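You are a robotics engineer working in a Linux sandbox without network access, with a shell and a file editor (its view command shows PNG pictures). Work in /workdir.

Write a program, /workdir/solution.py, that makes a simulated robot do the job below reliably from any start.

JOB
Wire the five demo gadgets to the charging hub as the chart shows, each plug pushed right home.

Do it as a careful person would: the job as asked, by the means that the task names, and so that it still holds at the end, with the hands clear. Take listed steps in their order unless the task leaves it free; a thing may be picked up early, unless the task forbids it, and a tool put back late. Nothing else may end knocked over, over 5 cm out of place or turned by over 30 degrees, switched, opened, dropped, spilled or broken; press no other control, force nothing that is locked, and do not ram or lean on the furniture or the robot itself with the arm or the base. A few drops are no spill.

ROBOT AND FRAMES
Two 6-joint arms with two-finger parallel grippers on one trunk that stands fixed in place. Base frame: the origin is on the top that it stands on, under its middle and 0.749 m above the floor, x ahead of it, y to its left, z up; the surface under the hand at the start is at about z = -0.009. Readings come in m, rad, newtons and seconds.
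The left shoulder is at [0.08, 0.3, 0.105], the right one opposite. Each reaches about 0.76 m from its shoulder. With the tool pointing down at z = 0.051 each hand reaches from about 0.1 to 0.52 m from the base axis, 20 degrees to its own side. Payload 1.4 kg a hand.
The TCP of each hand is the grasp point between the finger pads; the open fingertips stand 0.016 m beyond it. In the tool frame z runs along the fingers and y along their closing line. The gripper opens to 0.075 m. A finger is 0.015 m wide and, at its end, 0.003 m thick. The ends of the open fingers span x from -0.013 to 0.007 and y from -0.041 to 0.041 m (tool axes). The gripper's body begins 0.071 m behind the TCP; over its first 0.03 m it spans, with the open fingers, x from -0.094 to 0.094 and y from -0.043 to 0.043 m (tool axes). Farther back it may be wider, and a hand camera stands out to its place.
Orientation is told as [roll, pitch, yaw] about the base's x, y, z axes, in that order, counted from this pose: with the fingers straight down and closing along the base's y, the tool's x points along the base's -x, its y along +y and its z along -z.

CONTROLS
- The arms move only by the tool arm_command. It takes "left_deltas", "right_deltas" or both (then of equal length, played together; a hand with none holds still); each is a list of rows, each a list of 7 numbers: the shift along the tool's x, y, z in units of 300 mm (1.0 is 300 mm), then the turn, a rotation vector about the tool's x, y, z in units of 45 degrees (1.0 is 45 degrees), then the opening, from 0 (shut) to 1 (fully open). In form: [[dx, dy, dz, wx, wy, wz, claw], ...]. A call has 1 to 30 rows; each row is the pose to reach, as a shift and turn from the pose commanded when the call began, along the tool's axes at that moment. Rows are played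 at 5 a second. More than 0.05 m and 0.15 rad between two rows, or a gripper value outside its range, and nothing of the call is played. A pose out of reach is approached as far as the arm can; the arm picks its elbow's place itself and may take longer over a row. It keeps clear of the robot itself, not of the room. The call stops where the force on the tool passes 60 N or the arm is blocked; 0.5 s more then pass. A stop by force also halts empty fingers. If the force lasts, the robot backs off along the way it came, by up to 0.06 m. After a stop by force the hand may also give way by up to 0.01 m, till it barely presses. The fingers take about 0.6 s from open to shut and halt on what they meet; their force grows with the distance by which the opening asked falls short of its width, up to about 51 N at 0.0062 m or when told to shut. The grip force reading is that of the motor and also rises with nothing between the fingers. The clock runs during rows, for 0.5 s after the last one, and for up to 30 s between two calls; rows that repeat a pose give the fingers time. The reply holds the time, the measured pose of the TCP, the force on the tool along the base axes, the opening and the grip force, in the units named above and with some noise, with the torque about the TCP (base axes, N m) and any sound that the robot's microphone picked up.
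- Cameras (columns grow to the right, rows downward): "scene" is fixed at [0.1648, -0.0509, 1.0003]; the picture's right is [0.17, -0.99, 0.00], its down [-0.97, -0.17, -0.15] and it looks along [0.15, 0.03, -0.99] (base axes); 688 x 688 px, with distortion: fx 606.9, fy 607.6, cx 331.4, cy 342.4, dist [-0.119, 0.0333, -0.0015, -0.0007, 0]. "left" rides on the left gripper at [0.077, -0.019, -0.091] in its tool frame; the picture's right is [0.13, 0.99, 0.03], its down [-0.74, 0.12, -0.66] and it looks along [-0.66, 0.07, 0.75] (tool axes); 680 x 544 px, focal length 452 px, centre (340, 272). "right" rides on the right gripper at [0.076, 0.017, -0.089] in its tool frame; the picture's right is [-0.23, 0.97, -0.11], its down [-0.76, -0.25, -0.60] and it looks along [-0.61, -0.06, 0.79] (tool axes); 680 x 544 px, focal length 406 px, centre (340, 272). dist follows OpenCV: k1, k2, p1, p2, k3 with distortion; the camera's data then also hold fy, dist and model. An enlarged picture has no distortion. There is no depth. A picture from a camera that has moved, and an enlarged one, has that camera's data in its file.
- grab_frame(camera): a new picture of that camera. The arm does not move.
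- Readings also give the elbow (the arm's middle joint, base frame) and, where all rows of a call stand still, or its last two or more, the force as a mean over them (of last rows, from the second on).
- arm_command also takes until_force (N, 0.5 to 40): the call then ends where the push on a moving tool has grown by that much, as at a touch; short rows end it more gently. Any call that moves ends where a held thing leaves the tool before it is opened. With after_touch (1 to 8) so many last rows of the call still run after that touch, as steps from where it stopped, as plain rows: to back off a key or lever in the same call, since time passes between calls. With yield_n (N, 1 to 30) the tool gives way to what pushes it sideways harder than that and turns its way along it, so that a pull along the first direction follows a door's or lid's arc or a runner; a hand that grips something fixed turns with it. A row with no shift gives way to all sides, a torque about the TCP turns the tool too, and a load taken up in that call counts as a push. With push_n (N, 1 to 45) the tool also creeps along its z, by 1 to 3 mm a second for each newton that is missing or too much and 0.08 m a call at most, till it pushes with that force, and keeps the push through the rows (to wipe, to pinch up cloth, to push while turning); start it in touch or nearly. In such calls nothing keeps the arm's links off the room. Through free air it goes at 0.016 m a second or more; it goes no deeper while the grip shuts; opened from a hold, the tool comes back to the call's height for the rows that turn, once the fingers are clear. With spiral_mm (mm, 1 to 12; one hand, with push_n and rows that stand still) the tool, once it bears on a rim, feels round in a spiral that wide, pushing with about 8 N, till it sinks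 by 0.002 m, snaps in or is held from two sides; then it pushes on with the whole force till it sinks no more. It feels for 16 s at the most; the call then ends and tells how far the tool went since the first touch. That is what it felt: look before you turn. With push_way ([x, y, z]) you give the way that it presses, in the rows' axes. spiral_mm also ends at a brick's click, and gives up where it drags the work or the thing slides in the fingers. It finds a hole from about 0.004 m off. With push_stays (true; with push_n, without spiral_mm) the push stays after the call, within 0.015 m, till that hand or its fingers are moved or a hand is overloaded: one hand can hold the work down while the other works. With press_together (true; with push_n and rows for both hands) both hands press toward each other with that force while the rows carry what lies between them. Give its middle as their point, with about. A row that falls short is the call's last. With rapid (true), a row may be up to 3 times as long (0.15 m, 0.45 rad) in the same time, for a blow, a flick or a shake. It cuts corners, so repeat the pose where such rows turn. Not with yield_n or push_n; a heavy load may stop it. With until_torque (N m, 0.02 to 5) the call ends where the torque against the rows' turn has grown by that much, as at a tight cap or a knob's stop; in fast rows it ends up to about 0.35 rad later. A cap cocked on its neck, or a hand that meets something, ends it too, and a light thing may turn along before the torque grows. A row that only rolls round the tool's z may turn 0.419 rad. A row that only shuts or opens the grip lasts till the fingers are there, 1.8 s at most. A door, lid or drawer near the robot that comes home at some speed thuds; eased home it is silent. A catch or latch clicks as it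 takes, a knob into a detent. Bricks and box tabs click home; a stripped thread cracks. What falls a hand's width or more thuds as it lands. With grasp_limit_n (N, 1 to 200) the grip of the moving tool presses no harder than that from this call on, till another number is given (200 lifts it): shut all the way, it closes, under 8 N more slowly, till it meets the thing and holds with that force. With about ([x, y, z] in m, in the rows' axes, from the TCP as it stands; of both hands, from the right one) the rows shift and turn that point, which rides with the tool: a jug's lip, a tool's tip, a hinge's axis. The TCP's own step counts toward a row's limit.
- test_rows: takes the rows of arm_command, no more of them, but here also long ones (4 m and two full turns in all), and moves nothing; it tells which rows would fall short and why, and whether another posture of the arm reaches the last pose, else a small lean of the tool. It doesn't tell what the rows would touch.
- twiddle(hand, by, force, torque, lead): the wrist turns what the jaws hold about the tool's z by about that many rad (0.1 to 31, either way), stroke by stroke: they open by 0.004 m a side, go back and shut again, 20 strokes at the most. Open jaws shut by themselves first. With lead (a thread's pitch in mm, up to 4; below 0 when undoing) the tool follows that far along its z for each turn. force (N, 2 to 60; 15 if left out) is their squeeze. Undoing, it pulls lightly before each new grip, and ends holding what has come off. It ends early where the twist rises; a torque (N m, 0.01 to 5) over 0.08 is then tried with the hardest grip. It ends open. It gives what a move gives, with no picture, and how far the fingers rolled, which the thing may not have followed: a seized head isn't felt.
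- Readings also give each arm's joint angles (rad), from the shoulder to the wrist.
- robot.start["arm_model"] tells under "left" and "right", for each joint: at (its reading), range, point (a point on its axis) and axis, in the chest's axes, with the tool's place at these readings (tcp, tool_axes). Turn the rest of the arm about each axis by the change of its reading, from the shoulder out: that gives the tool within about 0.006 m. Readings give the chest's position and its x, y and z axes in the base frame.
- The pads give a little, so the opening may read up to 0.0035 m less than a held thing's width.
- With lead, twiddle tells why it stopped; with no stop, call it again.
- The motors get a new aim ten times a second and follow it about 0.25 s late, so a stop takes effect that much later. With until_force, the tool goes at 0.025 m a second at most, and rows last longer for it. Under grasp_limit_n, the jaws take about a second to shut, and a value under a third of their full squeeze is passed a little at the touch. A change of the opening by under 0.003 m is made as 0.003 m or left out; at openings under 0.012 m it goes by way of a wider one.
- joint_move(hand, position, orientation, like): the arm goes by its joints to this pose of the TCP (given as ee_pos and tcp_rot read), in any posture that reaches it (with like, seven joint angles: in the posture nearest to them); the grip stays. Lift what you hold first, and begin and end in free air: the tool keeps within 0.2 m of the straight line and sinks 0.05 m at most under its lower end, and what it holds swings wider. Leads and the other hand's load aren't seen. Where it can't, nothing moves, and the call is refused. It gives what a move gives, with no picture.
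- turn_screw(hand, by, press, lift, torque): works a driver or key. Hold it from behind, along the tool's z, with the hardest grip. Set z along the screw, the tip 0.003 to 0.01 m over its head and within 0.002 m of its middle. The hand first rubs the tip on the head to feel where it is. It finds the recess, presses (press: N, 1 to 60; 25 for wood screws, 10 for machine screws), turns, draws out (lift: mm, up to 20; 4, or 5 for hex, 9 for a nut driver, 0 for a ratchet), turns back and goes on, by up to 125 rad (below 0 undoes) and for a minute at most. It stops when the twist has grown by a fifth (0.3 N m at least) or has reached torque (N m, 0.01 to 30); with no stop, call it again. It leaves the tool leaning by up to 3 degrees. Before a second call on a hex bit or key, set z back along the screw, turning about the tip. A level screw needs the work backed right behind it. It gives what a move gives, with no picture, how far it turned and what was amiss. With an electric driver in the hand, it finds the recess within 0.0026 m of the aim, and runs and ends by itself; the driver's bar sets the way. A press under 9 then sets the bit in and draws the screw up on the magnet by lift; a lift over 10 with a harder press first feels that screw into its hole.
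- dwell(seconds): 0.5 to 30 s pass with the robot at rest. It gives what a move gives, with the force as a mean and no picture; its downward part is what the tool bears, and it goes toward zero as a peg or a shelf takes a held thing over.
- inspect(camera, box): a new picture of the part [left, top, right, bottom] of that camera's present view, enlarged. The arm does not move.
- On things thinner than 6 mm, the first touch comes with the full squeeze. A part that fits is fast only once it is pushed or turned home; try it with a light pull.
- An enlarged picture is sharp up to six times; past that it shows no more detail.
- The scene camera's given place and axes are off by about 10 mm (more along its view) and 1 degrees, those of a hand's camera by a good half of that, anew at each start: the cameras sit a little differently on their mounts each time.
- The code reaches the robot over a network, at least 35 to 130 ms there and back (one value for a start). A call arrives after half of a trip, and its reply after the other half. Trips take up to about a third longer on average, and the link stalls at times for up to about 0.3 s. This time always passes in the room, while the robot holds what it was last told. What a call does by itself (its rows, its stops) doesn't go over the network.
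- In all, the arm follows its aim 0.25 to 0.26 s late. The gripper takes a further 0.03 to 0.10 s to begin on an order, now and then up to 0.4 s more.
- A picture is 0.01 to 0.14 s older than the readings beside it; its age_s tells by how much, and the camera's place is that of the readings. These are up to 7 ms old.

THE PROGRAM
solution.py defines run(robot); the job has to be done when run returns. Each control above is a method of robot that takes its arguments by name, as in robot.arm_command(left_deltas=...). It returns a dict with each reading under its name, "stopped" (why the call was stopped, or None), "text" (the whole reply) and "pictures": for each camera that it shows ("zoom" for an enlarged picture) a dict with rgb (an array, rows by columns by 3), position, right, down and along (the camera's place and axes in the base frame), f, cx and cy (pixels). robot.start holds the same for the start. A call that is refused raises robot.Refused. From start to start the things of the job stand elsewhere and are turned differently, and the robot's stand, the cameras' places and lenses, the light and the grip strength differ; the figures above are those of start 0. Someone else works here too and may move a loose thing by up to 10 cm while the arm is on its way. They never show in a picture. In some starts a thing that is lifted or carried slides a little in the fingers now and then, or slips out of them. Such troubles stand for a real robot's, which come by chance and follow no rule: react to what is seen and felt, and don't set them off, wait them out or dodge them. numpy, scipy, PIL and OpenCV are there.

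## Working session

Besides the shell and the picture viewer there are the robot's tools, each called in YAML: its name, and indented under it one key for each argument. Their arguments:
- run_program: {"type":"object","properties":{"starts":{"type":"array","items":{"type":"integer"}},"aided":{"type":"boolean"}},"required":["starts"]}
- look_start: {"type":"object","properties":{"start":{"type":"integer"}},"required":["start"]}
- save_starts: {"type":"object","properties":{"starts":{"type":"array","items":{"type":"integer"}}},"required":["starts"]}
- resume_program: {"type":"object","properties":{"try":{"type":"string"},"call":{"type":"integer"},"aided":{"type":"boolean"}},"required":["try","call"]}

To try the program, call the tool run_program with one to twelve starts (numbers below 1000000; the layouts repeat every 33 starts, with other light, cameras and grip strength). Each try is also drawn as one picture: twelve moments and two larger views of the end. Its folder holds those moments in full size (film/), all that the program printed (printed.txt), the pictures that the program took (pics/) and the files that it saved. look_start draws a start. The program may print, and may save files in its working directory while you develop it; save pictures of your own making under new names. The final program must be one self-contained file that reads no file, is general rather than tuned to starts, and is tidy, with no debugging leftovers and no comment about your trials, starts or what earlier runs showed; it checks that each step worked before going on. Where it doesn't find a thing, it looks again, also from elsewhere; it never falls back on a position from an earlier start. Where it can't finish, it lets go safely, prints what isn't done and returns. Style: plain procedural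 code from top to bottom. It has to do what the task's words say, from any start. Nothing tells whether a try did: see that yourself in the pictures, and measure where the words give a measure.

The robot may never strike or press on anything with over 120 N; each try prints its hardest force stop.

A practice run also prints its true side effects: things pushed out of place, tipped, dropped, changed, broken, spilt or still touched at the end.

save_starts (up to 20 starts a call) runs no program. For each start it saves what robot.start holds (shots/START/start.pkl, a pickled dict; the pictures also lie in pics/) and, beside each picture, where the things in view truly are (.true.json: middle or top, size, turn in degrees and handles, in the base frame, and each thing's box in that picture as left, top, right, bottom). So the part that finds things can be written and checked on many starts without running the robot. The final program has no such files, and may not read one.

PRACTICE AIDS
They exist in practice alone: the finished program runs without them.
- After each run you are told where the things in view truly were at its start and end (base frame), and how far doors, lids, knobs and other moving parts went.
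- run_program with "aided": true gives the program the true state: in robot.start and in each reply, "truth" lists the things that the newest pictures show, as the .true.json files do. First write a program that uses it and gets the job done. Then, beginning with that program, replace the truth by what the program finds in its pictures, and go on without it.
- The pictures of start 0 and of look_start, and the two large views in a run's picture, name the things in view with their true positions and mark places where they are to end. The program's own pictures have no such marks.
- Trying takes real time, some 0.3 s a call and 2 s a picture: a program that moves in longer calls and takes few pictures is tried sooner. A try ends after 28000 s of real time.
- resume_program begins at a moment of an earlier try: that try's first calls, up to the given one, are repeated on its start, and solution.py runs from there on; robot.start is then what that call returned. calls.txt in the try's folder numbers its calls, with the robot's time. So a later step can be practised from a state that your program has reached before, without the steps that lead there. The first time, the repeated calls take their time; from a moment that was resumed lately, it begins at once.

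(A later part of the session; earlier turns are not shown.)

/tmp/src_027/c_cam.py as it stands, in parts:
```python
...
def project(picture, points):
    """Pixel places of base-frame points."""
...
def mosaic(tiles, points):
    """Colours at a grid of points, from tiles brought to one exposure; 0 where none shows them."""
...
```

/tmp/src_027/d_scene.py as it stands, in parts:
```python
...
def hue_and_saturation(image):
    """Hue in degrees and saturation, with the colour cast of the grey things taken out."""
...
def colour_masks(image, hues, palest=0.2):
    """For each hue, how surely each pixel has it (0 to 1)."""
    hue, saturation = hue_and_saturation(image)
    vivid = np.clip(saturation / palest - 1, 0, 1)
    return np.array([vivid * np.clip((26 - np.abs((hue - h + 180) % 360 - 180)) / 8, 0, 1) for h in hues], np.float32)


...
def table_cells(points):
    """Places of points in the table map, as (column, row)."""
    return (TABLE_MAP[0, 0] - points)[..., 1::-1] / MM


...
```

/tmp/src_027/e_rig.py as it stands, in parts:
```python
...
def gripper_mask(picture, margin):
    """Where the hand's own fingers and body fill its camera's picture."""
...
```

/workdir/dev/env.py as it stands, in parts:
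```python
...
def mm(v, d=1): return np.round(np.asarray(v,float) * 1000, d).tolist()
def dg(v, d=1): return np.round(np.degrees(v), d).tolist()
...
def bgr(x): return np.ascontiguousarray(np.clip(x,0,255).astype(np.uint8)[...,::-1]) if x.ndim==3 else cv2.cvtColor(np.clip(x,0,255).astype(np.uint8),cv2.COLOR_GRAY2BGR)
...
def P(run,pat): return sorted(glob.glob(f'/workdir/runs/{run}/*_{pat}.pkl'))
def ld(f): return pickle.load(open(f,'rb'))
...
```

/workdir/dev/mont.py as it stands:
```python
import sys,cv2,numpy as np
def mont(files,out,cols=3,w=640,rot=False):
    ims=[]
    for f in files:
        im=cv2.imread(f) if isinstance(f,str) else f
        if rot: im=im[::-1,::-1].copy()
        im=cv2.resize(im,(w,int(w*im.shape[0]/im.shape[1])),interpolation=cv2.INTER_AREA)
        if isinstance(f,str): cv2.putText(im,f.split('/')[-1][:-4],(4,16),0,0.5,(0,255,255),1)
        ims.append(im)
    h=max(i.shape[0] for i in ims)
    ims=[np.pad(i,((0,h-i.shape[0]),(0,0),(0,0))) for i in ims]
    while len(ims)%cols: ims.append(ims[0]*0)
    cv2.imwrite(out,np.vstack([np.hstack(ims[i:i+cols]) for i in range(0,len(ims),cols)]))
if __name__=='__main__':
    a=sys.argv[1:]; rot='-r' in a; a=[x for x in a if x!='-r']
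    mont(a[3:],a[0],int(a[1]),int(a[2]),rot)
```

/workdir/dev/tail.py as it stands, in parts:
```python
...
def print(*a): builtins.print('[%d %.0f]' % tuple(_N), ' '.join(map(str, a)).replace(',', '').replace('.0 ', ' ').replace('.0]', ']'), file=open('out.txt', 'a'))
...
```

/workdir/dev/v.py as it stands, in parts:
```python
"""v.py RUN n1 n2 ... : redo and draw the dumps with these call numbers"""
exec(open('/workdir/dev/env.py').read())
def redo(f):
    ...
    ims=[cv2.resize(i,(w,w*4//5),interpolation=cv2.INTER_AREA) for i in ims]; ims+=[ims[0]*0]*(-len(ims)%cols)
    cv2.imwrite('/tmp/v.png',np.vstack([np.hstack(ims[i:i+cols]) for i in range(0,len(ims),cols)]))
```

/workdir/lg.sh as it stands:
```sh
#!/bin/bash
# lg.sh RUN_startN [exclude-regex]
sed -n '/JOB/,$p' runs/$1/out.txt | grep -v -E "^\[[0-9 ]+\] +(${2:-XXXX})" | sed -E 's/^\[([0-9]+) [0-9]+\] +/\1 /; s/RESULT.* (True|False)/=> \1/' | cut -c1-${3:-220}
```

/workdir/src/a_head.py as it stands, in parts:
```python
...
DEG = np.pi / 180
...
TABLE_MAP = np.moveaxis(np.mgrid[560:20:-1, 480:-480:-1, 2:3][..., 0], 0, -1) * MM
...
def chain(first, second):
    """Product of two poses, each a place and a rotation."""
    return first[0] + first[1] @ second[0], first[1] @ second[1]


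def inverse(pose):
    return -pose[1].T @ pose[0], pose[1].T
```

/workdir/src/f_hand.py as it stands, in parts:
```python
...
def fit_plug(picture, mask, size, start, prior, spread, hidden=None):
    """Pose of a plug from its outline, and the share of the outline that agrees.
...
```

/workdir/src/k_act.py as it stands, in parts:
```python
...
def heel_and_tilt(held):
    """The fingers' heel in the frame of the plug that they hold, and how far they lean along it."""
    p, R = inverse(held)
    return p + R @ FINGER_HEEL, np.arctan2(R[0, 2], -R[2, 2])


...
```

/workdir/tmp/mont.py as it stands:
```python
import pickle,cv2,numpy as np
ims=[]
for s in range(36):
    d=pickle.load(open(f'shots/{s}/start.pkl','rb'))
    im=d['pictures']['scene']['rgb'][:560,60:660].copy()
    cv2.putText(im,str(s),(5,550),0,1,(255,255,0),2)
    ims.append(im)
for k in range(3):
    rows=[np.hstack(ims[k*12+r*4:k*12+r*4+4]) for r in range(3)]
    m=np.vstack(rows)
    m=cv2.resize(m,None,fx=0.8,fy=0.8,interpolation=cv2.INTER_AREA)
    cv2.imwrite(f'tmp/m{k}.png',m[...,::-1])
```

```bash
cd /workdir && cat > /tmp/a.py <<'E'
exec(open('/workdir/dev/env.py').read())
ims=[]
for run,n,yc in (('028_start2',329,-150),('028_start2',813,-150),('028_start17',186,-50),('028_start17',578,-50),('028_start31',232,50),('028_start31',615,50),('028_start5',309,-100),('028_start5',455,-100),('028_start5',798,-100)):
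    f=[f for f in P(run,'table') if int(f.split('/')[-1][:4])<=n][-1]; d=ld(f)
    im=bgr(mosaic(d['tiles'],TABLE_MAP)[90:490,480-yc-250:480-yc+250]); cv2.putText(im,f'{run[9:]} {n}',(5,20),0,0.7,(0,255,255),2); ims.append(im)
cv2.imwrite('/tmp/v.png',np.vstack([np.hstack(ims[i:i+3]) for i in (0,3,6)]))
E
python3 /tmp/a.py;  ./lg.sh 028_start5 'lean|lower' 230 | awk '$1>=167 && $1<234 || $1>=411 && $1<455 || $1>=539 && $1<652'
```

```text
167 JOB yellow large turn 1 ([227 75] 119 15.7 1.7) truth ([216 82 4] 116 80) ('plug in' 'right' 0.3 [0 -29 0] None)
169 spot [-7 9 0] [3 12 -1] 0.9 0.49
171 refit [0.1 -2.2 0.2] [-0.1 0.4 -0.3] 0.91
179 held [-4.6 0 -8.6] [-0.3 -33.3 -0.4] 0.57 gap 14.4 0.959
182 held [-4.6 0.1 -8.7] [-0.1 -33.1 -0.7] 0.58 gap 14.4 0.959
183 socket [9.2 0.9 0.3] 0.51
186 held [-4.7 0.1 -8.7] [0 -33.2 -0.6] 0.58 gap 14.4 0.959
187 socket [4.8 0.1 4.9] 0.99
191 sight [-3.8 -0.7 2.5] [0.1 -0.5 3] [-0.3 -1.4 0.8] [0.2 -0.1 0.3]
192 close [-0 -0.5 -1.1] 0.38
196 poke [-0 -0.9 -2.1] [0 1.3 2] [-0.2 0.1 0.7] [-0 0.6 -0.1]
205 push stuck (14 4.8 1.1 -1.1) (2 2.5 -0.8 -1.1) (19 7.1 2.2 -1.1) (2 4 -0.5 -1.4) (19 9.2 2.4 -1.2) (2 5.9 -0.1 -1.6) (19 9.3 2.6 -1.4) (2 5.9 0 -1.5) ([312 9 18] -2 86)
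207 pulled 1.9
208 pulled 1.0
212 held poor 0.15
213 socket [29.2 -11.4 9.7] 0.39
216 held poor 0.24
217 socket [20.5 -14 -20.9] 0.45
220 held poor 0.11
221 socket [14 -2.8 14.5] 0.41
231 => False
411 JOB yellow large turn 5 ([259 4] 5 16.2 1.72) truth ([245 11 5] 8 83) ('plug in' 'left' 0 [0 -36 0] None)
413 spot [-8 4 8] [-27 6 4] 0.89 0.44
415 refit [-2.3 -0.4 1.4] [-0.2 0.1 0] 0.89
423 held [-4.6 1.5 -7.1] [16.1 -36.2 -6.1] 0.46 gap 14.8 0.965
426 refit [-0.6 -0 0.9] [-2.3 -0.2 -2] 0.88
434 held [-4.1 1.1 -5.3] [16.8 -35.9 -6.5] 0.46 gap 14.8 0.963
437 refit [-0.9 -1.1 0.4] [-1.5 0.1 -1.6] 0.88
445 held [-4.3 1.2 -5.7] [17.3 -35.8 -6.2] 0.46 gap 14.8 0.962
452 => False
539 JOB green round turn 1 ([328 -322] -48 11.1 1.58) truth ([312 -313 3] -48 90) ('plug in' 'right' 0.28 [0 -43 0] None)
541 spot [-15 -14 -2] [-9 -1 1] 0.82 0.55
543 refit [1.2 1.5 1.4] [2.9 2 -0.4] 0.91
550 held [-12 0.1 -6.8] [0.1 -43.6 -0.5] 0.51 gap 10.7 1.051
553 refit [0.8 -2.6 -0.6] [0.8 -0.3 -0.2] 0.91
562 held [-3.5 0.1 -8.9] [0.3 -43.8 -0.3] 0.55 gap 10.4 1.044
565 held [-3.4 0.1 -8.9] [0.4 -43.8 -0.4] 0.55 gap 10.4 1.044
566 socket [-13.6 7.4 -2.5] 0.9
568 sight [-1.5 -3.8 -0.4] [0.3 0 0.8]
569 close [0 -4 3.3] 0.66
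571 poke [0.4 -0.7 0.5] [0.6 -0.4 0.4]
578 STOPPED stopped in row 11 (right hand): the arm was blocked; the commanded pose is now the measure [361 -187 61]
580 push stuck (14 4.6 1.9 1.0) (2 3.6 0.4 0.1) (19 6.1 2.3 1.7) (2 4.9 0.5 0.1) (19 6.9 2.2 1.5) (2 5.8 0.8 0.2) (19 6.5 1.7 -0.1) (2 6.9 1.4 0.2) ([365 -178 63] -2 94)
582 pulled 4.9
583 STOPPED stopped in row 4 (right hand): the force on the tool passed its limit at 62 N (the reading [355 -185 59]
583 pulled 0.7
587 held [-1.7 0.5 -10.8] [2 -42.3 1] 0.61 gap 10.4 1.041
588 socket [-13.5 5 -0.8] 0.9
591 sight [-5.2 -2.2 -8.5] [-0.1 -1 -2.3] [-0.2 -0.3 -1.1]
592 close [-0 -0.5 0.7] 0.48
593 poke [1.9 -1.3 0.1]
599 push missed (14 3.2 1.5 0.2) (2 2.2 0.4 -2.0) (19 3.7 1.6 0.2) (2 2.2 0.1 -1.6) (19 3.5 1.8 -0.1) (2 1.9 -0 -1.7) 
601 pulled -20.2
602 poke [1.9 0.6 1.5]
604 push missed (14 3 0.2 -0.3) (2 2 -0.9 -1.4) 
606 pulled -20.5
607 poke [2 -1 2.2]
609 push missed (14 3 0.5 -1.9) (2 1.9 -0.6 -2.7) 
611 pulled -20.0
615 held [-1.6 0.3 -9.3] [1.2 -49.3 0.9] 0.83 gap 10.4 1.037
616 socket [-13.7 5.1 -0.7] 0.9
619 sight [-3.7 0.1 -5.9] [1.9 0.6 1.8] [0.2 0.3 0.8]
620 close [0 -1.2 0.9] 0.79
624 poke [-0.2 -0.3 0.9] [0.4 0.6 0.8] [-0.3 -1 -2.7] [-0.1 0.5 -0.2]
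626 push missed (14 0.4 -1.6 -1.4) (2 -0.6 -2.5 -2.5) 
628 poke [0.6 -0.8 0.3]
635 STOPPED stopped in row 10 (right hand): the arm was blocked; the commanded pose is now the measure [360 -187 64]
637 push stuck (14 4.7 0.5 3.1) (2 3.9 -0.5 1.9) (19 6.1 1.1 3.7) (2 4.9 -0.3 1.9) (19 7 1.4 3.2) (2 5.7 -0.3 2.1) (19 5.5 0.9 1.2) (2 5.7 1.3 1.9) ([364 -178 66] -2 85)
639 pulled -18.6
649 => False
```

View /tmp/v.png

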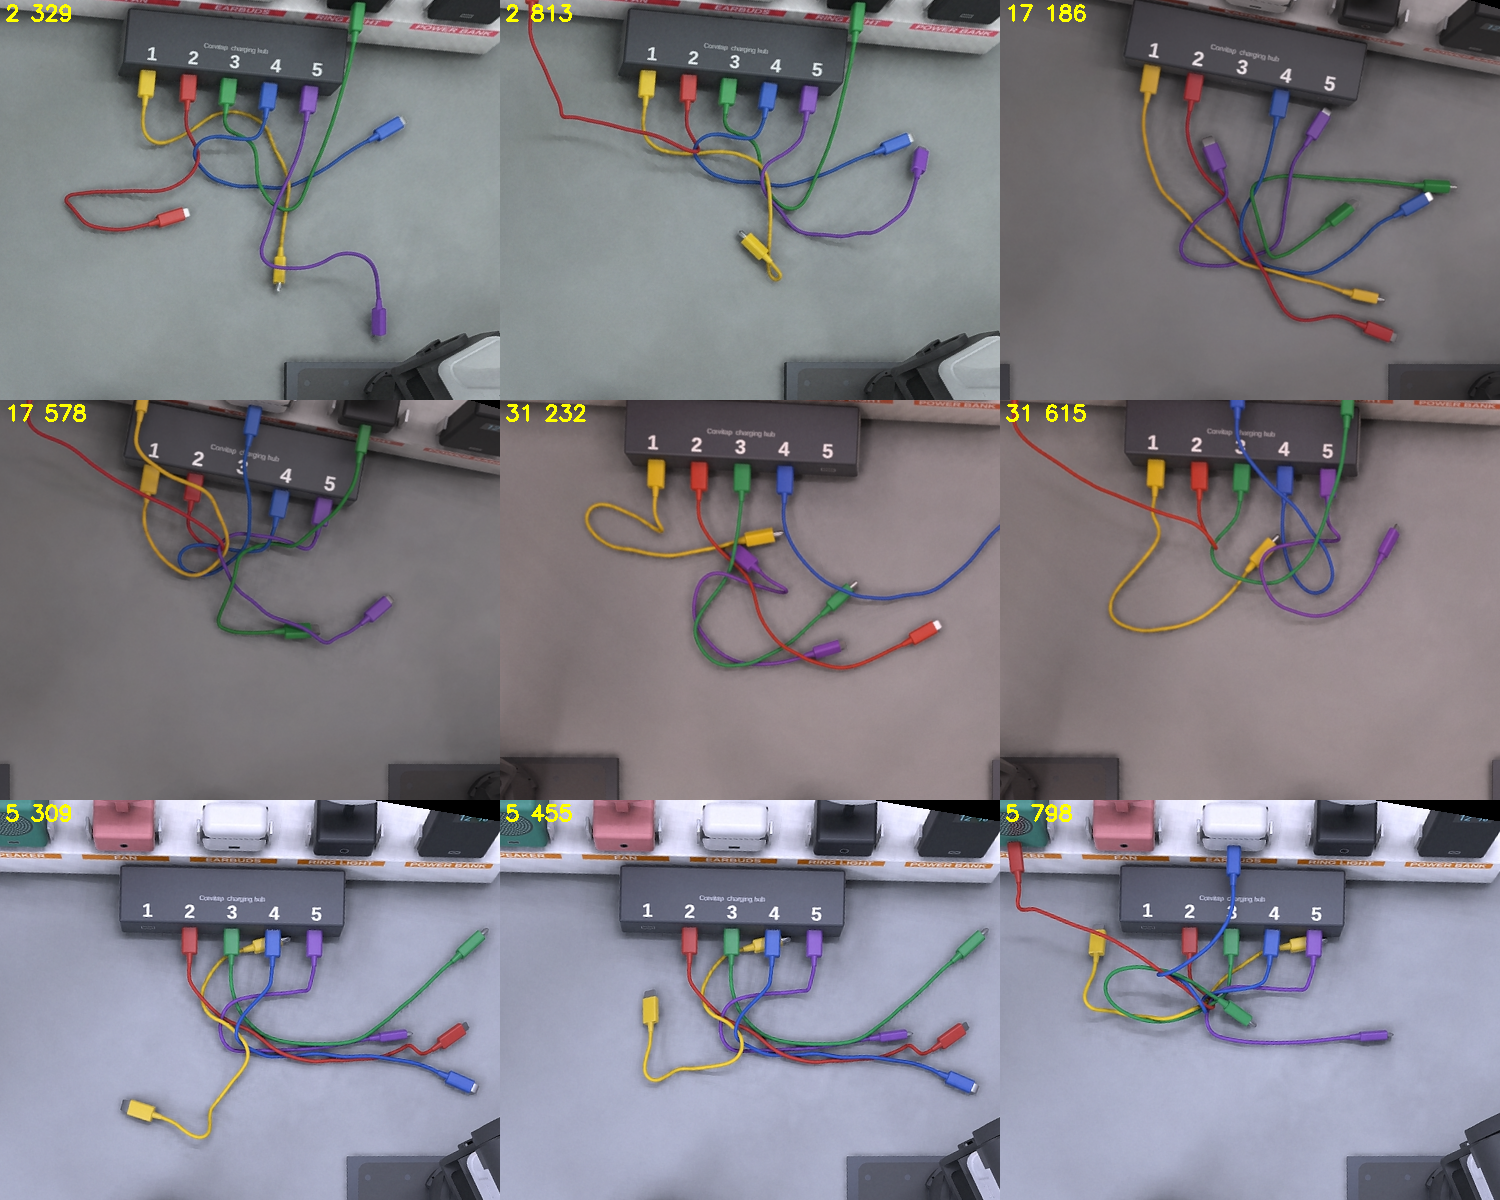

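```bash
cd /workdir && ls runs/028_start5 | grep -E 'stuck|badgap' | tr '\n' ' '; ls runs/028_start5/pics | head -5; python3 dev/v.py 028_start5 192 205 212 569 580 592 615 620 637; grep -h ' push home' runs/028_start*/out.txt | cut -c1-200 | sed -E 's/^\[([0-9]+) [0-9]+\] +push home/\1/'
```

```text
0205_stuck.pkl 0286_stuck.pkl 0580_stuck.pkl 0637_stuck.pkl 0675_badgap.pkl 0738_badgap.pkl 0748_badgap.pkl 0758_badgap.pkl 000_left.json
000_left.png
000_right.json
000_right.png
000_scene.json
69 (14 8.9 -2.4 1.4) (2 6.4 0.3 0.5) (19 13.9 -4 1.7) (2 9.3 0.3 0.3) 
100 (14 7.6 1.9 2.6) (2 4.9 0.3 0.7) (19 12.8 2.9 3.2) (2 9.2 0 0.2) 
157 (14 8.6 -1.4 1.9) (2 6.6 0.5 0.1) (19 13.2 -2.5 2.3) (2 9.4 0.1 0.2) 
225 (14 7.4 -1.3 1.9) (2 5.8 0.3 0.3) (19 9.8 -1.6 2.5) (2 6.3 0.4 -0.0) (19 12.3 -1.6 2.8) (2 9 0.1 0.2) 
407 (14 4.6 2.1 1.8) (2 2.1 -0.5 0.2) (19 10 3.9 2.7) (2 6.6 0.2 -0.3) 
440 (14 4.6 1 2.7) (2 2.4 0.1 0.2) (19 9.4 1.4 3.4) (2 7 0.4 -0.2) 
491 (14 5.1 2.1 2.5) (2 3.1 0.3 0.2) (19 7.3 2.7 3.3) (2 4.5 -0.1 0.6) (19 11.8 2.4 3.5) (2 8.9 0.3 0.7) 
547 (14 6.3 -1.8 2.4) (2 4.1 -0.1 0.3) (19 12.2 -2.4 2.8) (2 9.3 -0.5 -0.1) 
66 (14 5.3 -3 2.1) (2 2.6 -1.7 0.6) (19 8.8 -3.4 2.4) (2 4.7 -2.1 0.2) (19 12.8 -3.6 2.7) (2 8.8 -2.3 0.3) 
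99 (14 5.6 -0.7 2.5) (2 3 -0.1 0.2) (19 12.4 -0.5 3.4) (2 8.5 0.2 0.2) 
132 (14 5.2 -1.6 2.1) (2 2.6 -0.4 0.2) (19 10.6 -2 2.9) (2 8.4 -0.4 0.5) 
185 (14 6.2 -3 1.5) (2 3.3 -2.4 -0.1) (19 10.7 -3.3 2.4) (2 7.4 -2.3 -0.0) 
223 (14 5.2 -1.5 2.0) (2 2.3 -0 0.5) (19 8.3 -2.6 2.6) (2 4.1 -0.2 0.5) (19 12.6 -2.4 2.6) (2 8.9 -0.4 0.2) 
271 (14 5.4 -0.8 2.9) (2 3.5 -0.3 0.0) (19 7.8 -0.8 3.2) (2 4.7 -0.4 0.0) (19 9.1 -1.2 2.9) (2 6.4 -0.6 -0.2) (19 8.9 0.1 0.2) (2 9.6 -0.5 0.7) 
455 (14 4.4 0.9 3.9) (2 2.2 -0.3 1.9) (19 7.6 1.5 4.7) (2 6.3 -0.3 1.8) 
86 (14 7 0.7 0.4) (2 4.4 0 -0.4) (19 12.3 0.7 0.8) (2 8.4 0.2 -0.3) 
140 (14 7.4 -0.3 3.7) (2 4.9 -0.6 1.5) (19 12.5 -0.1 4.4) (2 9 -0.5 1.2) 
179 (14 7.4 -0 -0.9) (2 4.3 -0.1 -1.9) (19 12.9 -0.2 -0.4) (2 8.4 -0 -1.6) 
207 (14 11.5 0.7 1.8) (2 9.1 -0.5 0.4) 
385 (14 9.6 0.5 1.3) (2 7.5 0.4 0.0) 
465 (14 9.1 -0.2 1.6) (2 6.5 -0 0.6) 
529 (14 9.2 2.1 1.9) (2 6.8 0.2 0.7) (19 14.6 2.8 2.4) (2 10.5 0.1 0.3) 
573 (14 4.6 1 2.6) (2 2.3 1.2 0.3) (19 5.6 1.2 3.5) (2 2.3 0.8 0.3) (19 9.5 1.2 3.3) (2 6.6 1.1 0.1) 
700 (14 9.3 -1.6 1.0) (2 7.6 -2.1 -1.7) (19 13.4 -1.6 1.5) (2 10.4 -2 -1.5) 
62 (14 3.6 2.2 0.1) (2 2.3 -0.1 -0.2) (19 8.6 3 0.3) (2 7.8 0.1 -0.3) 
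100 (14 6.2 1.9 0.8) (2 4.6 0.2 0.2) (19 6.9 3 0.7) (2 4.3 -0 0.4) (19 10.6 3 0.4) (2 8 0.5 0.3) 
161 (14 3.5 2.2 0.3) (2 2.8 1.2 0.1) (19 7 2.8 0.7) (2 5.9 0.7 -0.1) (19 9.1 3 0.7) (2 8.2 0.4 -0.2) 
303 (14 6.1 1.9 -0.8) (2 5.2 -0.1 -1.7) (19 10.9 3 -0.5) (2 9.8 0.3 -1.4) 
723 (14 7.5 1 -1.2) (2 5.2 0.2 -1.3) (19 10.5 1.4 -1.2) (2 5.8 0.4 -1.4) 
792 (14 5.3 2.9 1.0) (2 2.4 0.8 -0.1) (19 10.8 3.8 1.4) (2 6.7 0.7 0.3) 
```

View /tmp/v.png

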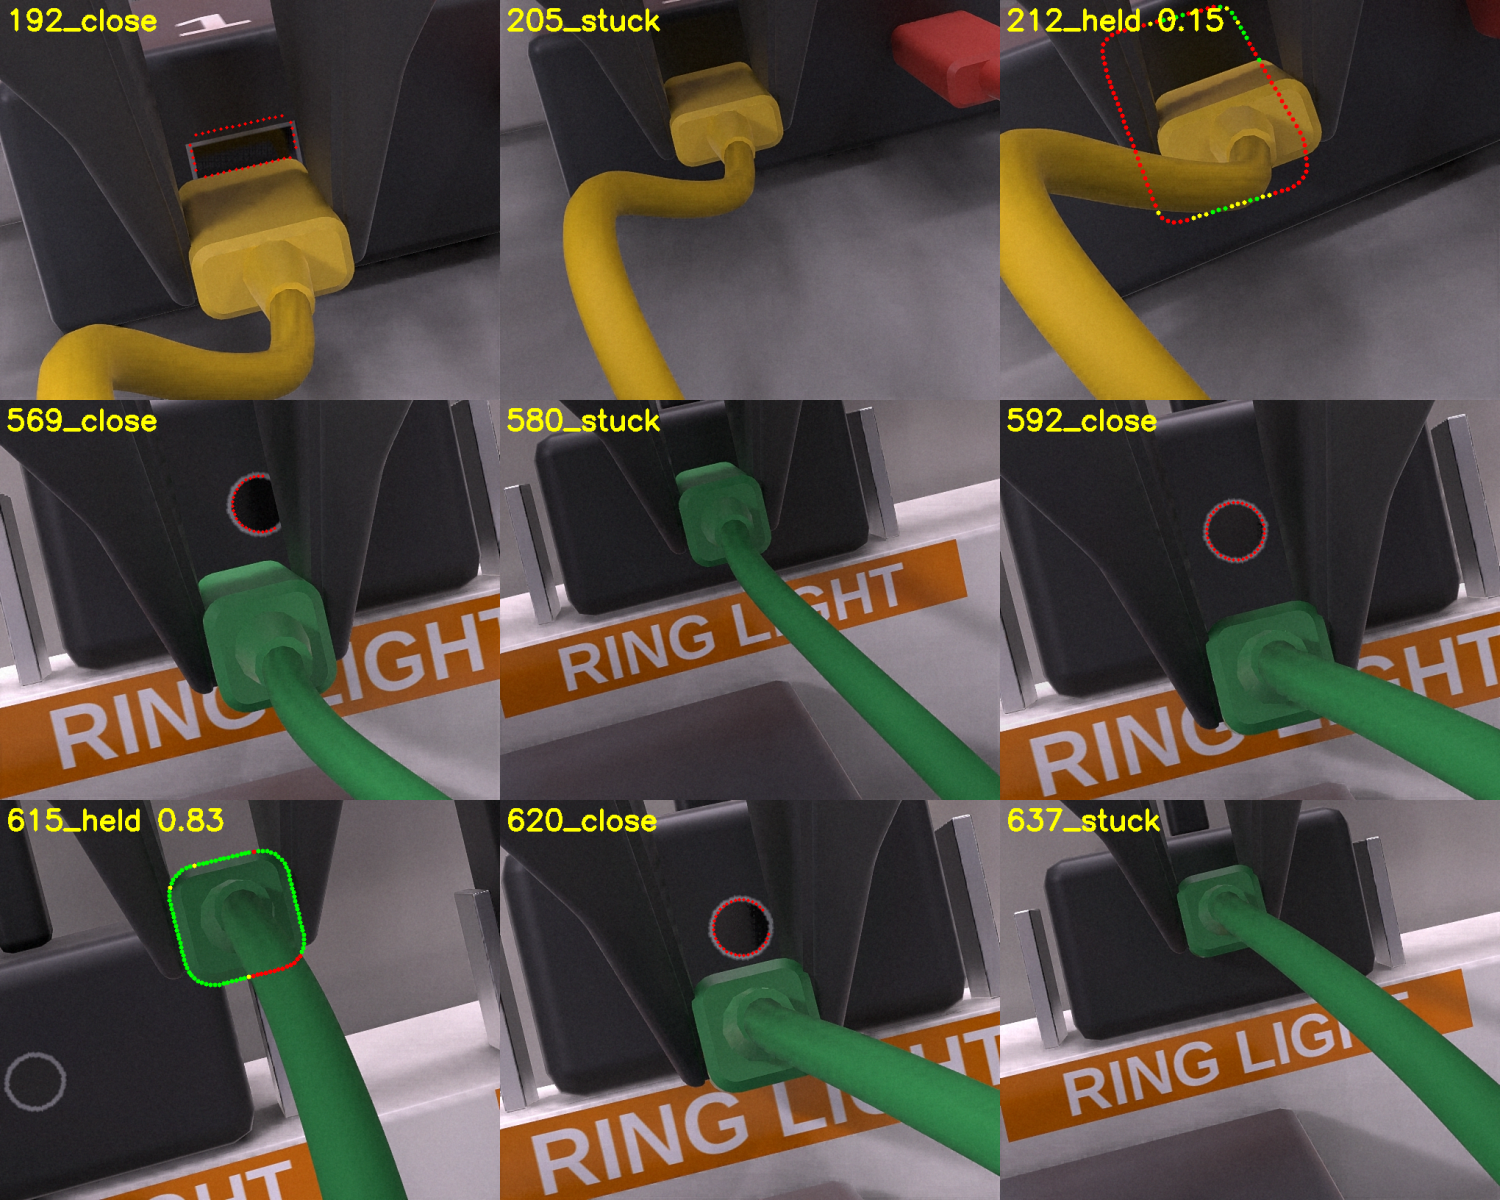

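```bash
cd /workdir && ls runs/028_start5/pics | grep true | head -3; cat > /tmp/a.py <<'E'
exec(open('/workdir/dev/env.py').read())
ims=[]
for run,n,lead,yc in (('028_start31',232,4,20),('028_start17',186,2,-150),('028_start17',324,2,-150),('028_start31',472,0,80),('028_start31',707,4,0),('028_start5',539,0,-50)):
    f=[f for f in P(run,'table') if int(f.split('/')[-1][:4])<=n][-1]; d=ld(f)
    im=bgr(mosaic(d['tiles'],TABLE_MAP)); im=cv2.resize(im,None,fx=2,fy=2,interpolation=cv2.INTER_CUBIC)
    print(run,n,[(mm(p['centre'][:2],0),dg(p['heading'],0),mm(p['width']),round(float(p['score']),2)) for p in d['plugs'][lead]])
    for p in d['plugs'][lead]:
        c=table_cells(p['centre'])*2; cv2.circle(im,tuple(c.astype(int).tolist()),4,(255,255,255),-1)
        for q in p['cord']: cv2.circle(im,tuple((table_cells(q)*2).astype(int).tolist()),1,(255,255,255),-1)
    im=im[300:820,960-2*yc-250:960-2*yc+250].copy(); cv2.putText(im,f'{run[9:]} {n}',(5,20),0,0.7,(0,255,255),2); ims.append(im)
cv2.imwrite('/tmp/v.png',np.vstack([np.hstack(ims[i:i+3]) for i in (0,3)]))
E
python3 /tmp/a.py
```

```text
028_start31 232 [([221.0, -28.0], -74.0, 11.4, 1.48)]
028_start17 186 [([284.0, -237.0], -93.0, 11.9, 1.61), ([257.0, -141.0], -51.0, 12.2, 1.61)]
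028_start17 324 [([299.0, -149.0], -5.0, 9.8, 1.54), ([236.0, -150.0], -75.0, 11.9, 1.51)]
028_start31 472 [([333.0, 39.0], -78.0, 15.1, 1.55), ([399.0, 144.0], -1.0, 19.5, 1.44), ([348.0, 147.0], -115.0, 10.6, 1.26)]
028_start31 707 [([322.0, -29.0], -112.0, 13.0, 1.61), ([390.0, 152.0], 70.0, 6.0, 1.31), ([378.0, 35.0], -45.0, 11.1, 1.11)]
028_start5 539 [([269.0, -4.0], -3.0, 16.0, 1.71)]
```

View /tmp/v.png

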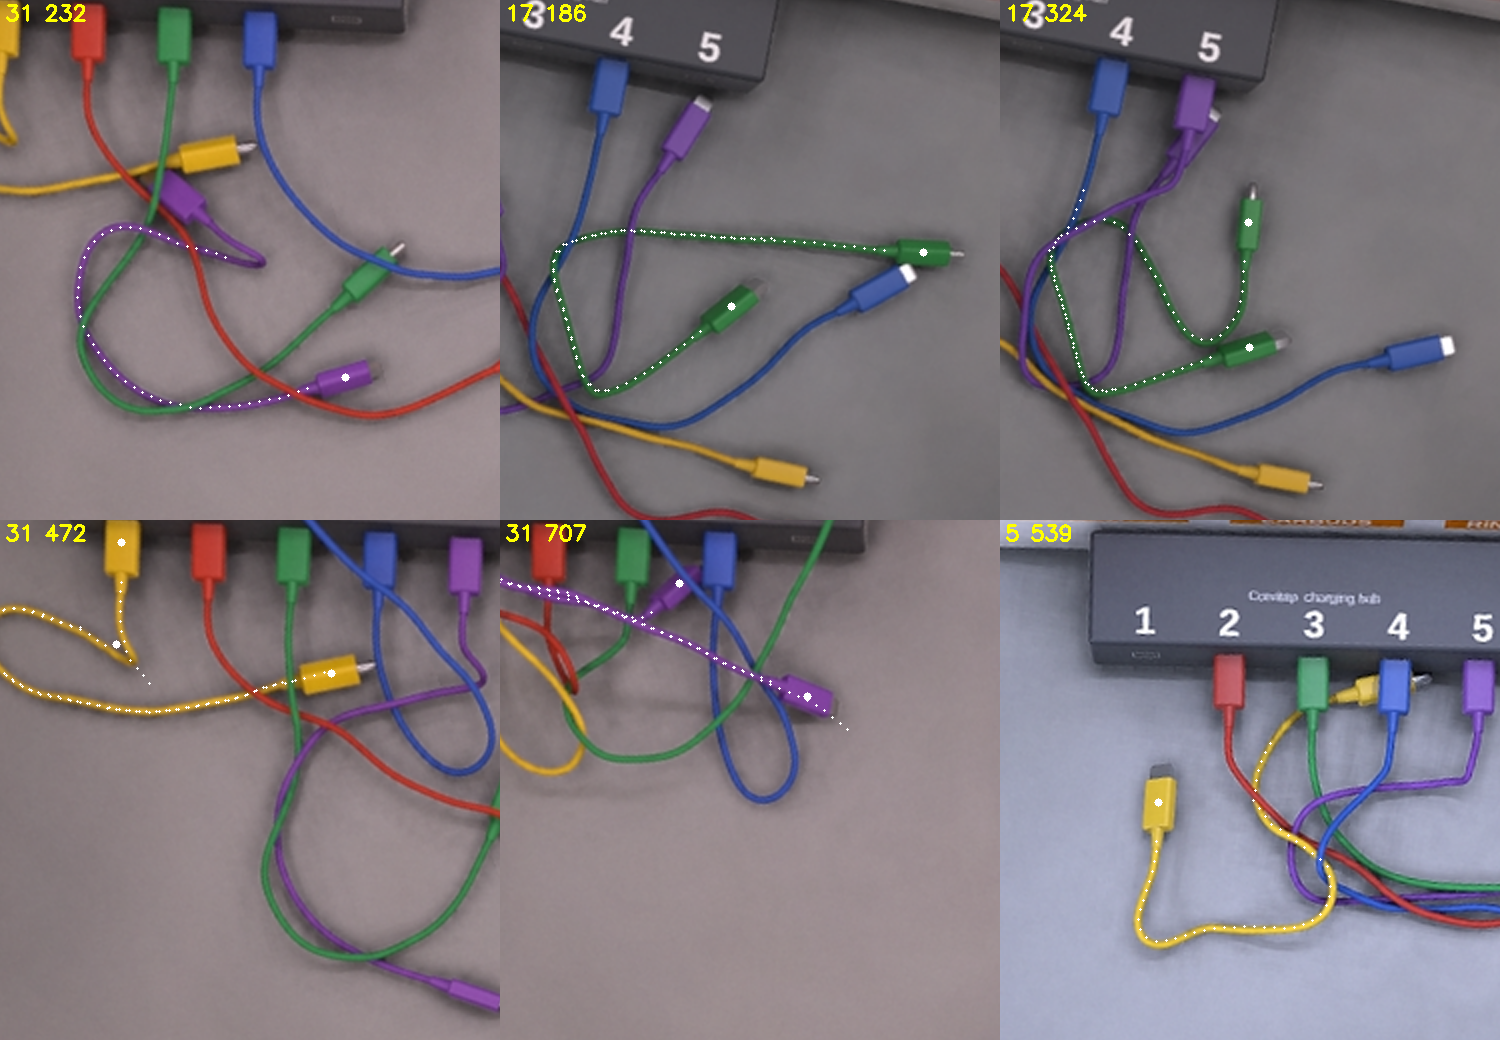

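```bash
cd /workdir
for r in 028_start2 028_start17 028_start31 028_start5 021_start0 021_start25 021_start27; do s=${r#*start}; echo $r $(python3 -c "
import json,glob
j=json.load(open(glob.glob('shots/$s/pics/*scene*.true.json')[0])); j=j if isinstance(j,list) else j['things']
print([t['size'] for t in j if 'round' in t['name']])") $(grep 'gadget round' runs/$r/out.txt | sed -E 's/.*round \[[^]]*\] ([-0-9.]+).*/\1/' | tr '\n' ' ') '|' $(grep 'gadget small' runs/$r/out.txt | sed -E 's/.*small \[[^]]*\] ([-0-9.]+).*/\1/'| tr '\n' ' '); awk '/JOB/{k=$5} k=="round" && (/ held \[/) {printf "%s/%s ", $(NF-1),$NF} k=="round" && / socket/ {printf "s%s ", $4}' runs/$r/out.txt; echo; done
```

```text
028_start2 [[0.011, 0.011, 0.045], [0.011, 0.011, 0.045]] 17.3 14.5 | 2.9 2.9 -3.3 -1.2
9.9/0.975 9.9/0.975 9.9/0.973 s[3.9 
028_start17 [[0.01, 0.01, 0.044], [0.01, 0.01, 0.044]] 20.7 20.8 | -4.6 -4.2 -4.7 -3.2
9.6/0.953 9.2/0.934 9.2/0.931 s[1 9.6/0.941 9.6/0.941 s[0.5 
028_start31 [[0.012, 0.012, 0.049], [0.012, 0.012, 0.049]] -11.8 -17 | -3.2 -1.8 -6.5 -5.9
10.6/1.047 10.6/1.048 10.6/1.048 s[-6.7 10.8/1.05 10.6/1.047 s[-0.9 10.8/1.045 s[-1.7 
028_start5 [[0.012, 0.012, 0.049], [0.012, 0.012, 0.049]] -6.3 -13 | 1 0.7 -6.2 -7.2
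10.7/1.051 10.4/1.044 10.4/1.044 s[-13.6 10.4/1.041 s[-13.5 10.4/1.037 s[-13.7 
021_start0 [[0.011, 0.011, 0.048], [0.011, 0.011, 0.048]] 0.6 -7.8 | 4.3 1.2 -10.2 -3.8

021_start25 [[0.012, 0.012, 0.05], [0.012, 0.012, 0.05]] -11.0 51.3 -9.1 -13.8 | 2.8 -0.2 63.7 4.1 2.0 -1.4 -1.6

021_start27 [[0.011, 0.011, 0.045], [0.011, 0.011, 0.045]] 17.6 13.5 | 7.0 -0.5 -3.1 -2.1
```

```bash
cd /workdir && cp -r src /tmp/src_028 && cat > /tmp/a.py <<'E'
exec(open('/workdir/dev/env.py').read())
def mask2(rgb,hue,k):
    m=colour_masks(rgb,[hue],0.13)[0]
    ch=np.ptp(cv2.GaussianBlur(rgb,(0,0),1),axis=2).astype(np.float32)
    ref=np.percentile(ch[m>0.9],75) if (m>0.9).any() else 1
    return m*np.clip(ch/ref/k*2-1.5,0,1).astype(np.float32)
R=[]
for run in ('028_start5','028_start31','028_start17','028_start2'):
  for f in P(run,'held'):
    pic,hue,size,start=ld(f); sp=np.r_[0.005,0.002,0.004,np.array([3,8,3])*DEG]; g=gripper_mask(pic,0.001); out=[]
    for m in (colour_masks(pic['rgb'],[hue],0.13)[0],mask2(pic['rgb'],hue,0.25)):
        p,Rr,a=fit_plug(pic,m,size,start,start,sp,g); h=heel_and_tilt(chain(inverse((pic['p'],pic['R'])),(p,Rr))); out+=[a,h[0][0]*1e3,h[1]/DEG]
    R.append(out)
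    if abs(out[0]-out[3])>0.06 or abs(out[2]-out[5])>0.7: print(f[9:],round(float(hue)),np.round(out,2))
print(np.mean(R,0))
E
time python3 /tmp/a.py
```

```text
runs/028_start5/0179_held.pkl 47 [ 0.57 -4.65 33.31  0.22  2.21  5.98]
runs/028_start5/0212_held.pkl 47 [ 0.15 -2.66 16.86  0.37 -3.01 38.01]
runs/028_start5/0216_held.pkl 47 [ 0.24  1.43 21.05  0.28 -1.74 32.43]
runs/028_start5/0220_held.pkl 47 [ 0.11 -3.29 14.66  0.33 -6.49 34.98]
runs/028_start5/0466_held.pkl 47 [ 0.56 -3.97 40.32  0.56 -4.55 39.38]
runs/028_start5/0478_held.pkl 47 [ 0.29 -1.53 37.7   0.2  -7.01 28.92]
runs/028_start5/0587_held.pkl 135 [ 0.61 -2.08 42.28  0.59 -1.98 49.42]
runs/028_start5/0615_held.pkl 135 [ 0.83 -1.93 49.29  0.48 -2.7  44.57]
runs/028_start31/0070_held.pkl -134 [ 0.45 -5.39 36.21  0.42 -3.58 46.93]
runs/028_start31/0681_held.pkl 48 [ 0.3  -6.23 43.08  0.4  -4.57 43.98]
runs/028_start31/0684_held.pkl 48 [ 0.16 -9.13 39.5   0.47 -4.65 44.58]
runs/028_start31/0688_held.pkl 48 [ 0.44 -4.84 44.48  0.51 -4.78 44.53]
runs/028_start17/0428_held.pkl -3 [ 0.41 -6.92 45.27  0.52 -6.98 45.19]
runs/028_start17/0460_held.pkl 43 [ 0.4   0.97 43.41  0.48  0.78 43.51]
runs/028_start17/0472_held.pkl 43 [  0.36 -10.11  40.73   0.48  -4.88  43.32]
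runs/028_start2/0668_held.pkl -138 [ 0.21 -8.23 46.65  0.27 -6.78 46.27]
runs/028_start2/0680_held.pkl -138 [ 0.02 -6.35 46.1   0.16 -7.54 46.75]
runs/028_start2/0700_held.pkl -89 [ 0.36 -2.96 43.65  0.24 -8.05 43.52]
[ 0.4363 -5.2395 40.5088  0.4399 -5.2378 40.8128]
real	0m11.573s
user	0m11.728s
sys	0m0.148s
```

```bash
cd /workdir && cat >> /tmp/a.py <<'E'
E
cat > /tmp/b.py <<'E'
exec(open('/tmp/a.py').read().split('R=[]')[0])
rows=[]
for f in ('028_start5/0179','028_start5/0587','028_start31/0070','028_start31/0684','028_start17/0472','028_start17/0428'):
    pic,hue,size,start=ld(f'runs/{f}_held.pkl'); c=project(pic,start[0]).astype(int)
    cut=lambda a:bgr(a)[c[1]-120:c[1]+120,c[0]-120:c[0]+120][::-1,::-1]
    h,s=hue_and_saturation(pic['rgb'])
    rows.append(np.vstack([cut(pic['rgb']*1.3),cut(colour_masks(pic['rgb'],[hue],0.13)[0]*255),cut(mask2(pic['rgb'],hue,0.25)*255),cut(np.ptp(pic['rgb'],axis=2)*2.0)]))
cv2.imwrite('/tmp/v.png',np.hstack(rows))
E
python3 /tmp/b.py
```

```text
(no output)
```

View /tmp/v.png

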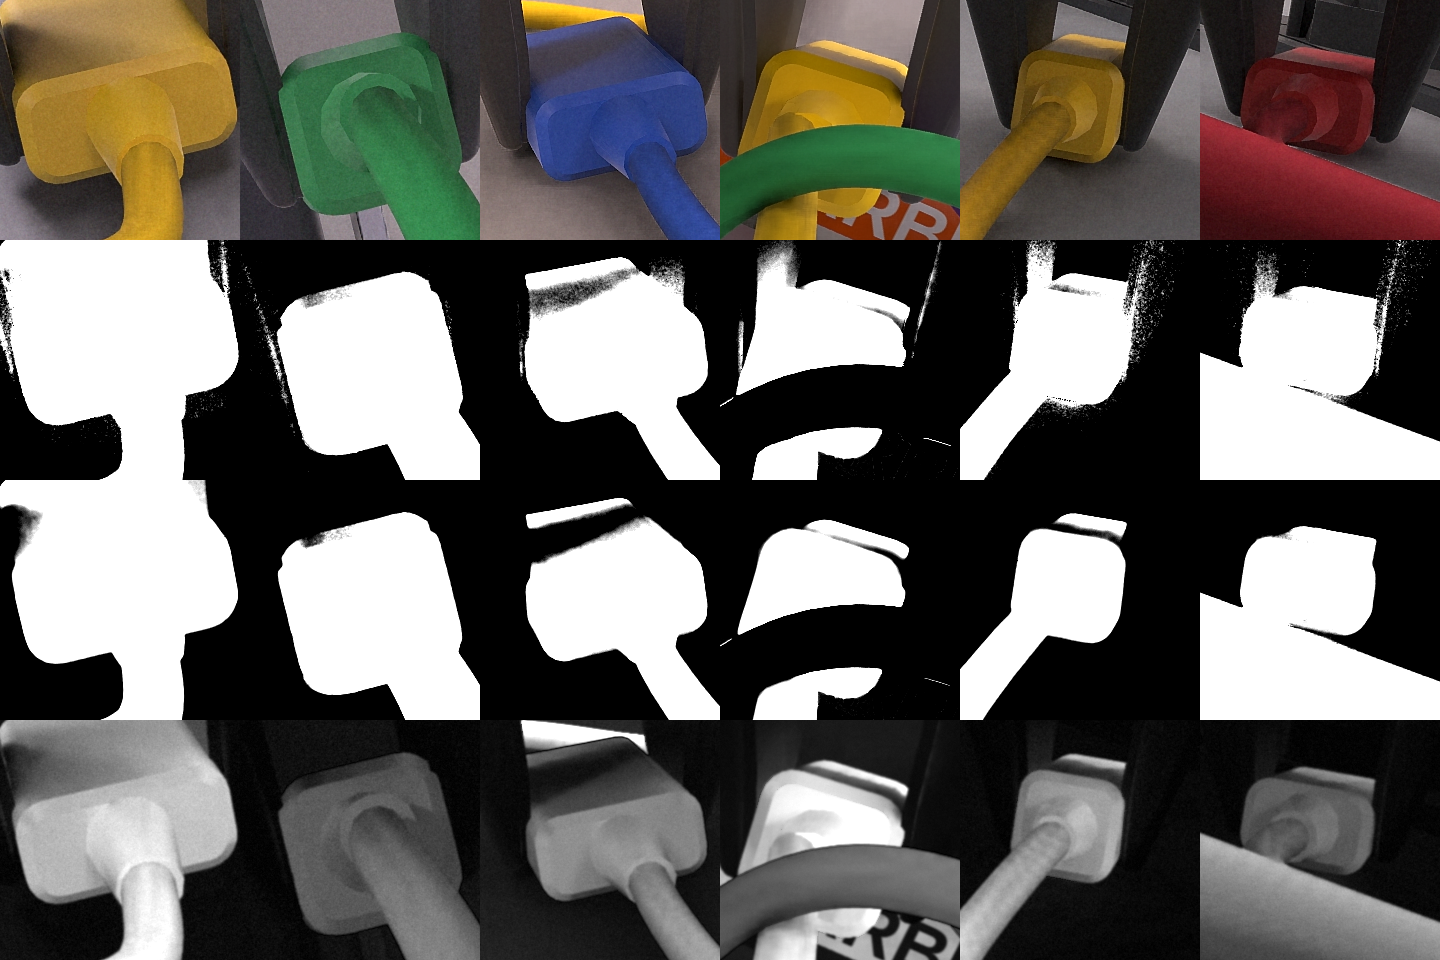

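```bash
cd /workdir && cat > /tmp/a.py <<'E'
exec(open('/workdir/dev/env.py').read())
def mask2(pic,hue,k):
    rgb=pic['rgb']
    m=colour_masks(rgb,[hue],0.13)[0]
    ch=np.ptp(cv2.GaussianBlur(rgb,(0,0),1),axis=2).astype(np.float32)
    ref=np.percentile(ch[m>0.9],75) if (m>0.9).any() else 1
    s=m*np.clip(ch/ref/k*2-1.5,0,1).astype(np.float32)
    return np.minimum(cv2.morphologyEx(s,cv2.MORPH_CLOSE,np.ones((int(pic['f']*0.02)*2+1,1))),colour_masks(rgb,[hue],0.07)[0])
R=[]
for run in ('028_start5','028_start31','028_start17','028_start2'):
  for f in P(run,'held')+P(run,'refit'):
    pic,hue,size,start=ld(f); sp=np.r_[0.005,0.002,0.004,np.array([3,8,3])*DEG] if 'held' in f else np.r_[0.006,0.006,0.006,np.array([4,3,4])*DEG]; g=gripper_mask(pic,0.001); out=[]
    for m in (colour_masks(pic['rgb'],[hue],0.13)[0],mask2(pic,hue,0.25)):
        p,Rr,a=fit_plug(pic,m,size,start,start,sp,g); h=heel_and_tilt(chain(inverse((pic['p'],pic['R'])),(p,Rr))); out+=[a,h[0][0]*1e3,h[1]/DEG]
    R.append(out+['held' in f])
    if abs(out[0]-out[3])>0.1 or abs(out[2]-out[5])>1.2: print(f[9:],round(float(hue)),np.round(out,2))
R=np.array(R);print(np.mean(R[R[:,6]>0],0),np.mean(R[R[:,6]==0],0))
E
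time python3 /tmp/a.py; python3 dev/v.py 028_start5 179 216 028_start17 188 028_start31 607
```

```text
runs/028_start5/0179_held.pkl 47 [ 0.57 -4.65 33.31  0.22  2.2   5.98]
runs/028_start5/0212_held.pkl 47 [ 0.15 -2.66 16.86  0.37 -3.01 38.01]
runs/028_start5/0216_held.pkl 47 [ 0.24  1.43 21.05  0.28 -1.72 32.5 ]
runs/028_start5/0220_held.pkl 47 [ 0.11 -3.29 14.66  0.33 -6.89 34.83]
runs/028_start5/0478_held.pkl 47 [ 0.29 -1.53 37.7   0.23 -4.03 36.33]
runs/028_start5/0587_held.pkl 135 [ 0.61 -2.08 42.28  0.51 -2.46 48.71]
runs/028_start5/0615_held.pkl 135 [ 0.83 -1.93 49.29  0.49 -2.68 44.67]
runs/028_start5/0733_refit.pkl -88 [ 0.45 -7.27 -1.57  0.37 -4.68 -2.79]
runs/028_start5/0751_refit.pkl -88 [  0.62 -15.01  -1.77   0.62 -14.22  -0.1 ]
runs/028_start31/0681_held.pkl 48 [ 0.3  -6.23 43.08  0.4  -4.57 43.98]
runs/028_start31/0684_held.pkl 48 [ 0.16 -9.13 39.5   0.47 -4.64 44.58]
runs/028_start31/0264_refit.pkl -86 [ 0.12  4.45 42.9   0.11  3.89 44.93]
runs/028_start31/0407_refit.pkl -86 [  0.34 -22.2   22.44   0.34 -21.34  20.22]
runs/028_start31/0630_refit.pkl -86 [  0.31 -11.08  48.7    0.43   1.01  37.06]
runs/028_start17/0472_held.pkl 43 [  0.36 -10.11  40.73   0.48  -4.88  43.32]
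runs/028_start17/0281_refit.pkl 129 [  0.38 -14.97  -1.68   0.65 -14.88  -5.64]
runs/028_start17/0344_refit.pkl 129 [  0.48 -30.7   33.59   0.48 -30.21  34.83]
runs/028_start2/0680_held.pkl -138 [ 0.02 -6.35 46.1   0.16 -7.33 46.7 ]
runs/028_start2/0528_refit.pkl 45 [  0.56  -0.08 -23.47   0.54  -1.28 -22.23]
runs/028_start2/0538_refit.pkl 45 [  0.62   3.71 -19.35   0.64   7.8  -21.84]
runs/028_start2/0549_refit.pkl 45 [  0.63  -2.91 -22.17   0.62   0.96 -25.02]
runs/028_start2/0564_refit.pkl 45 [  0.66   0.49 -23.2    0.67   1.31 -24.5 ]
[ 0.4363 -5.2395 40.5088  0.4362 -5.1833 40.7951  1.    ] [ 0.735  -6.6015 33.1253  0.7318 -6.4167 32.9929  0.    ]
real	0m25.230s
user	0m25.408s
sys	0m0.368s
```

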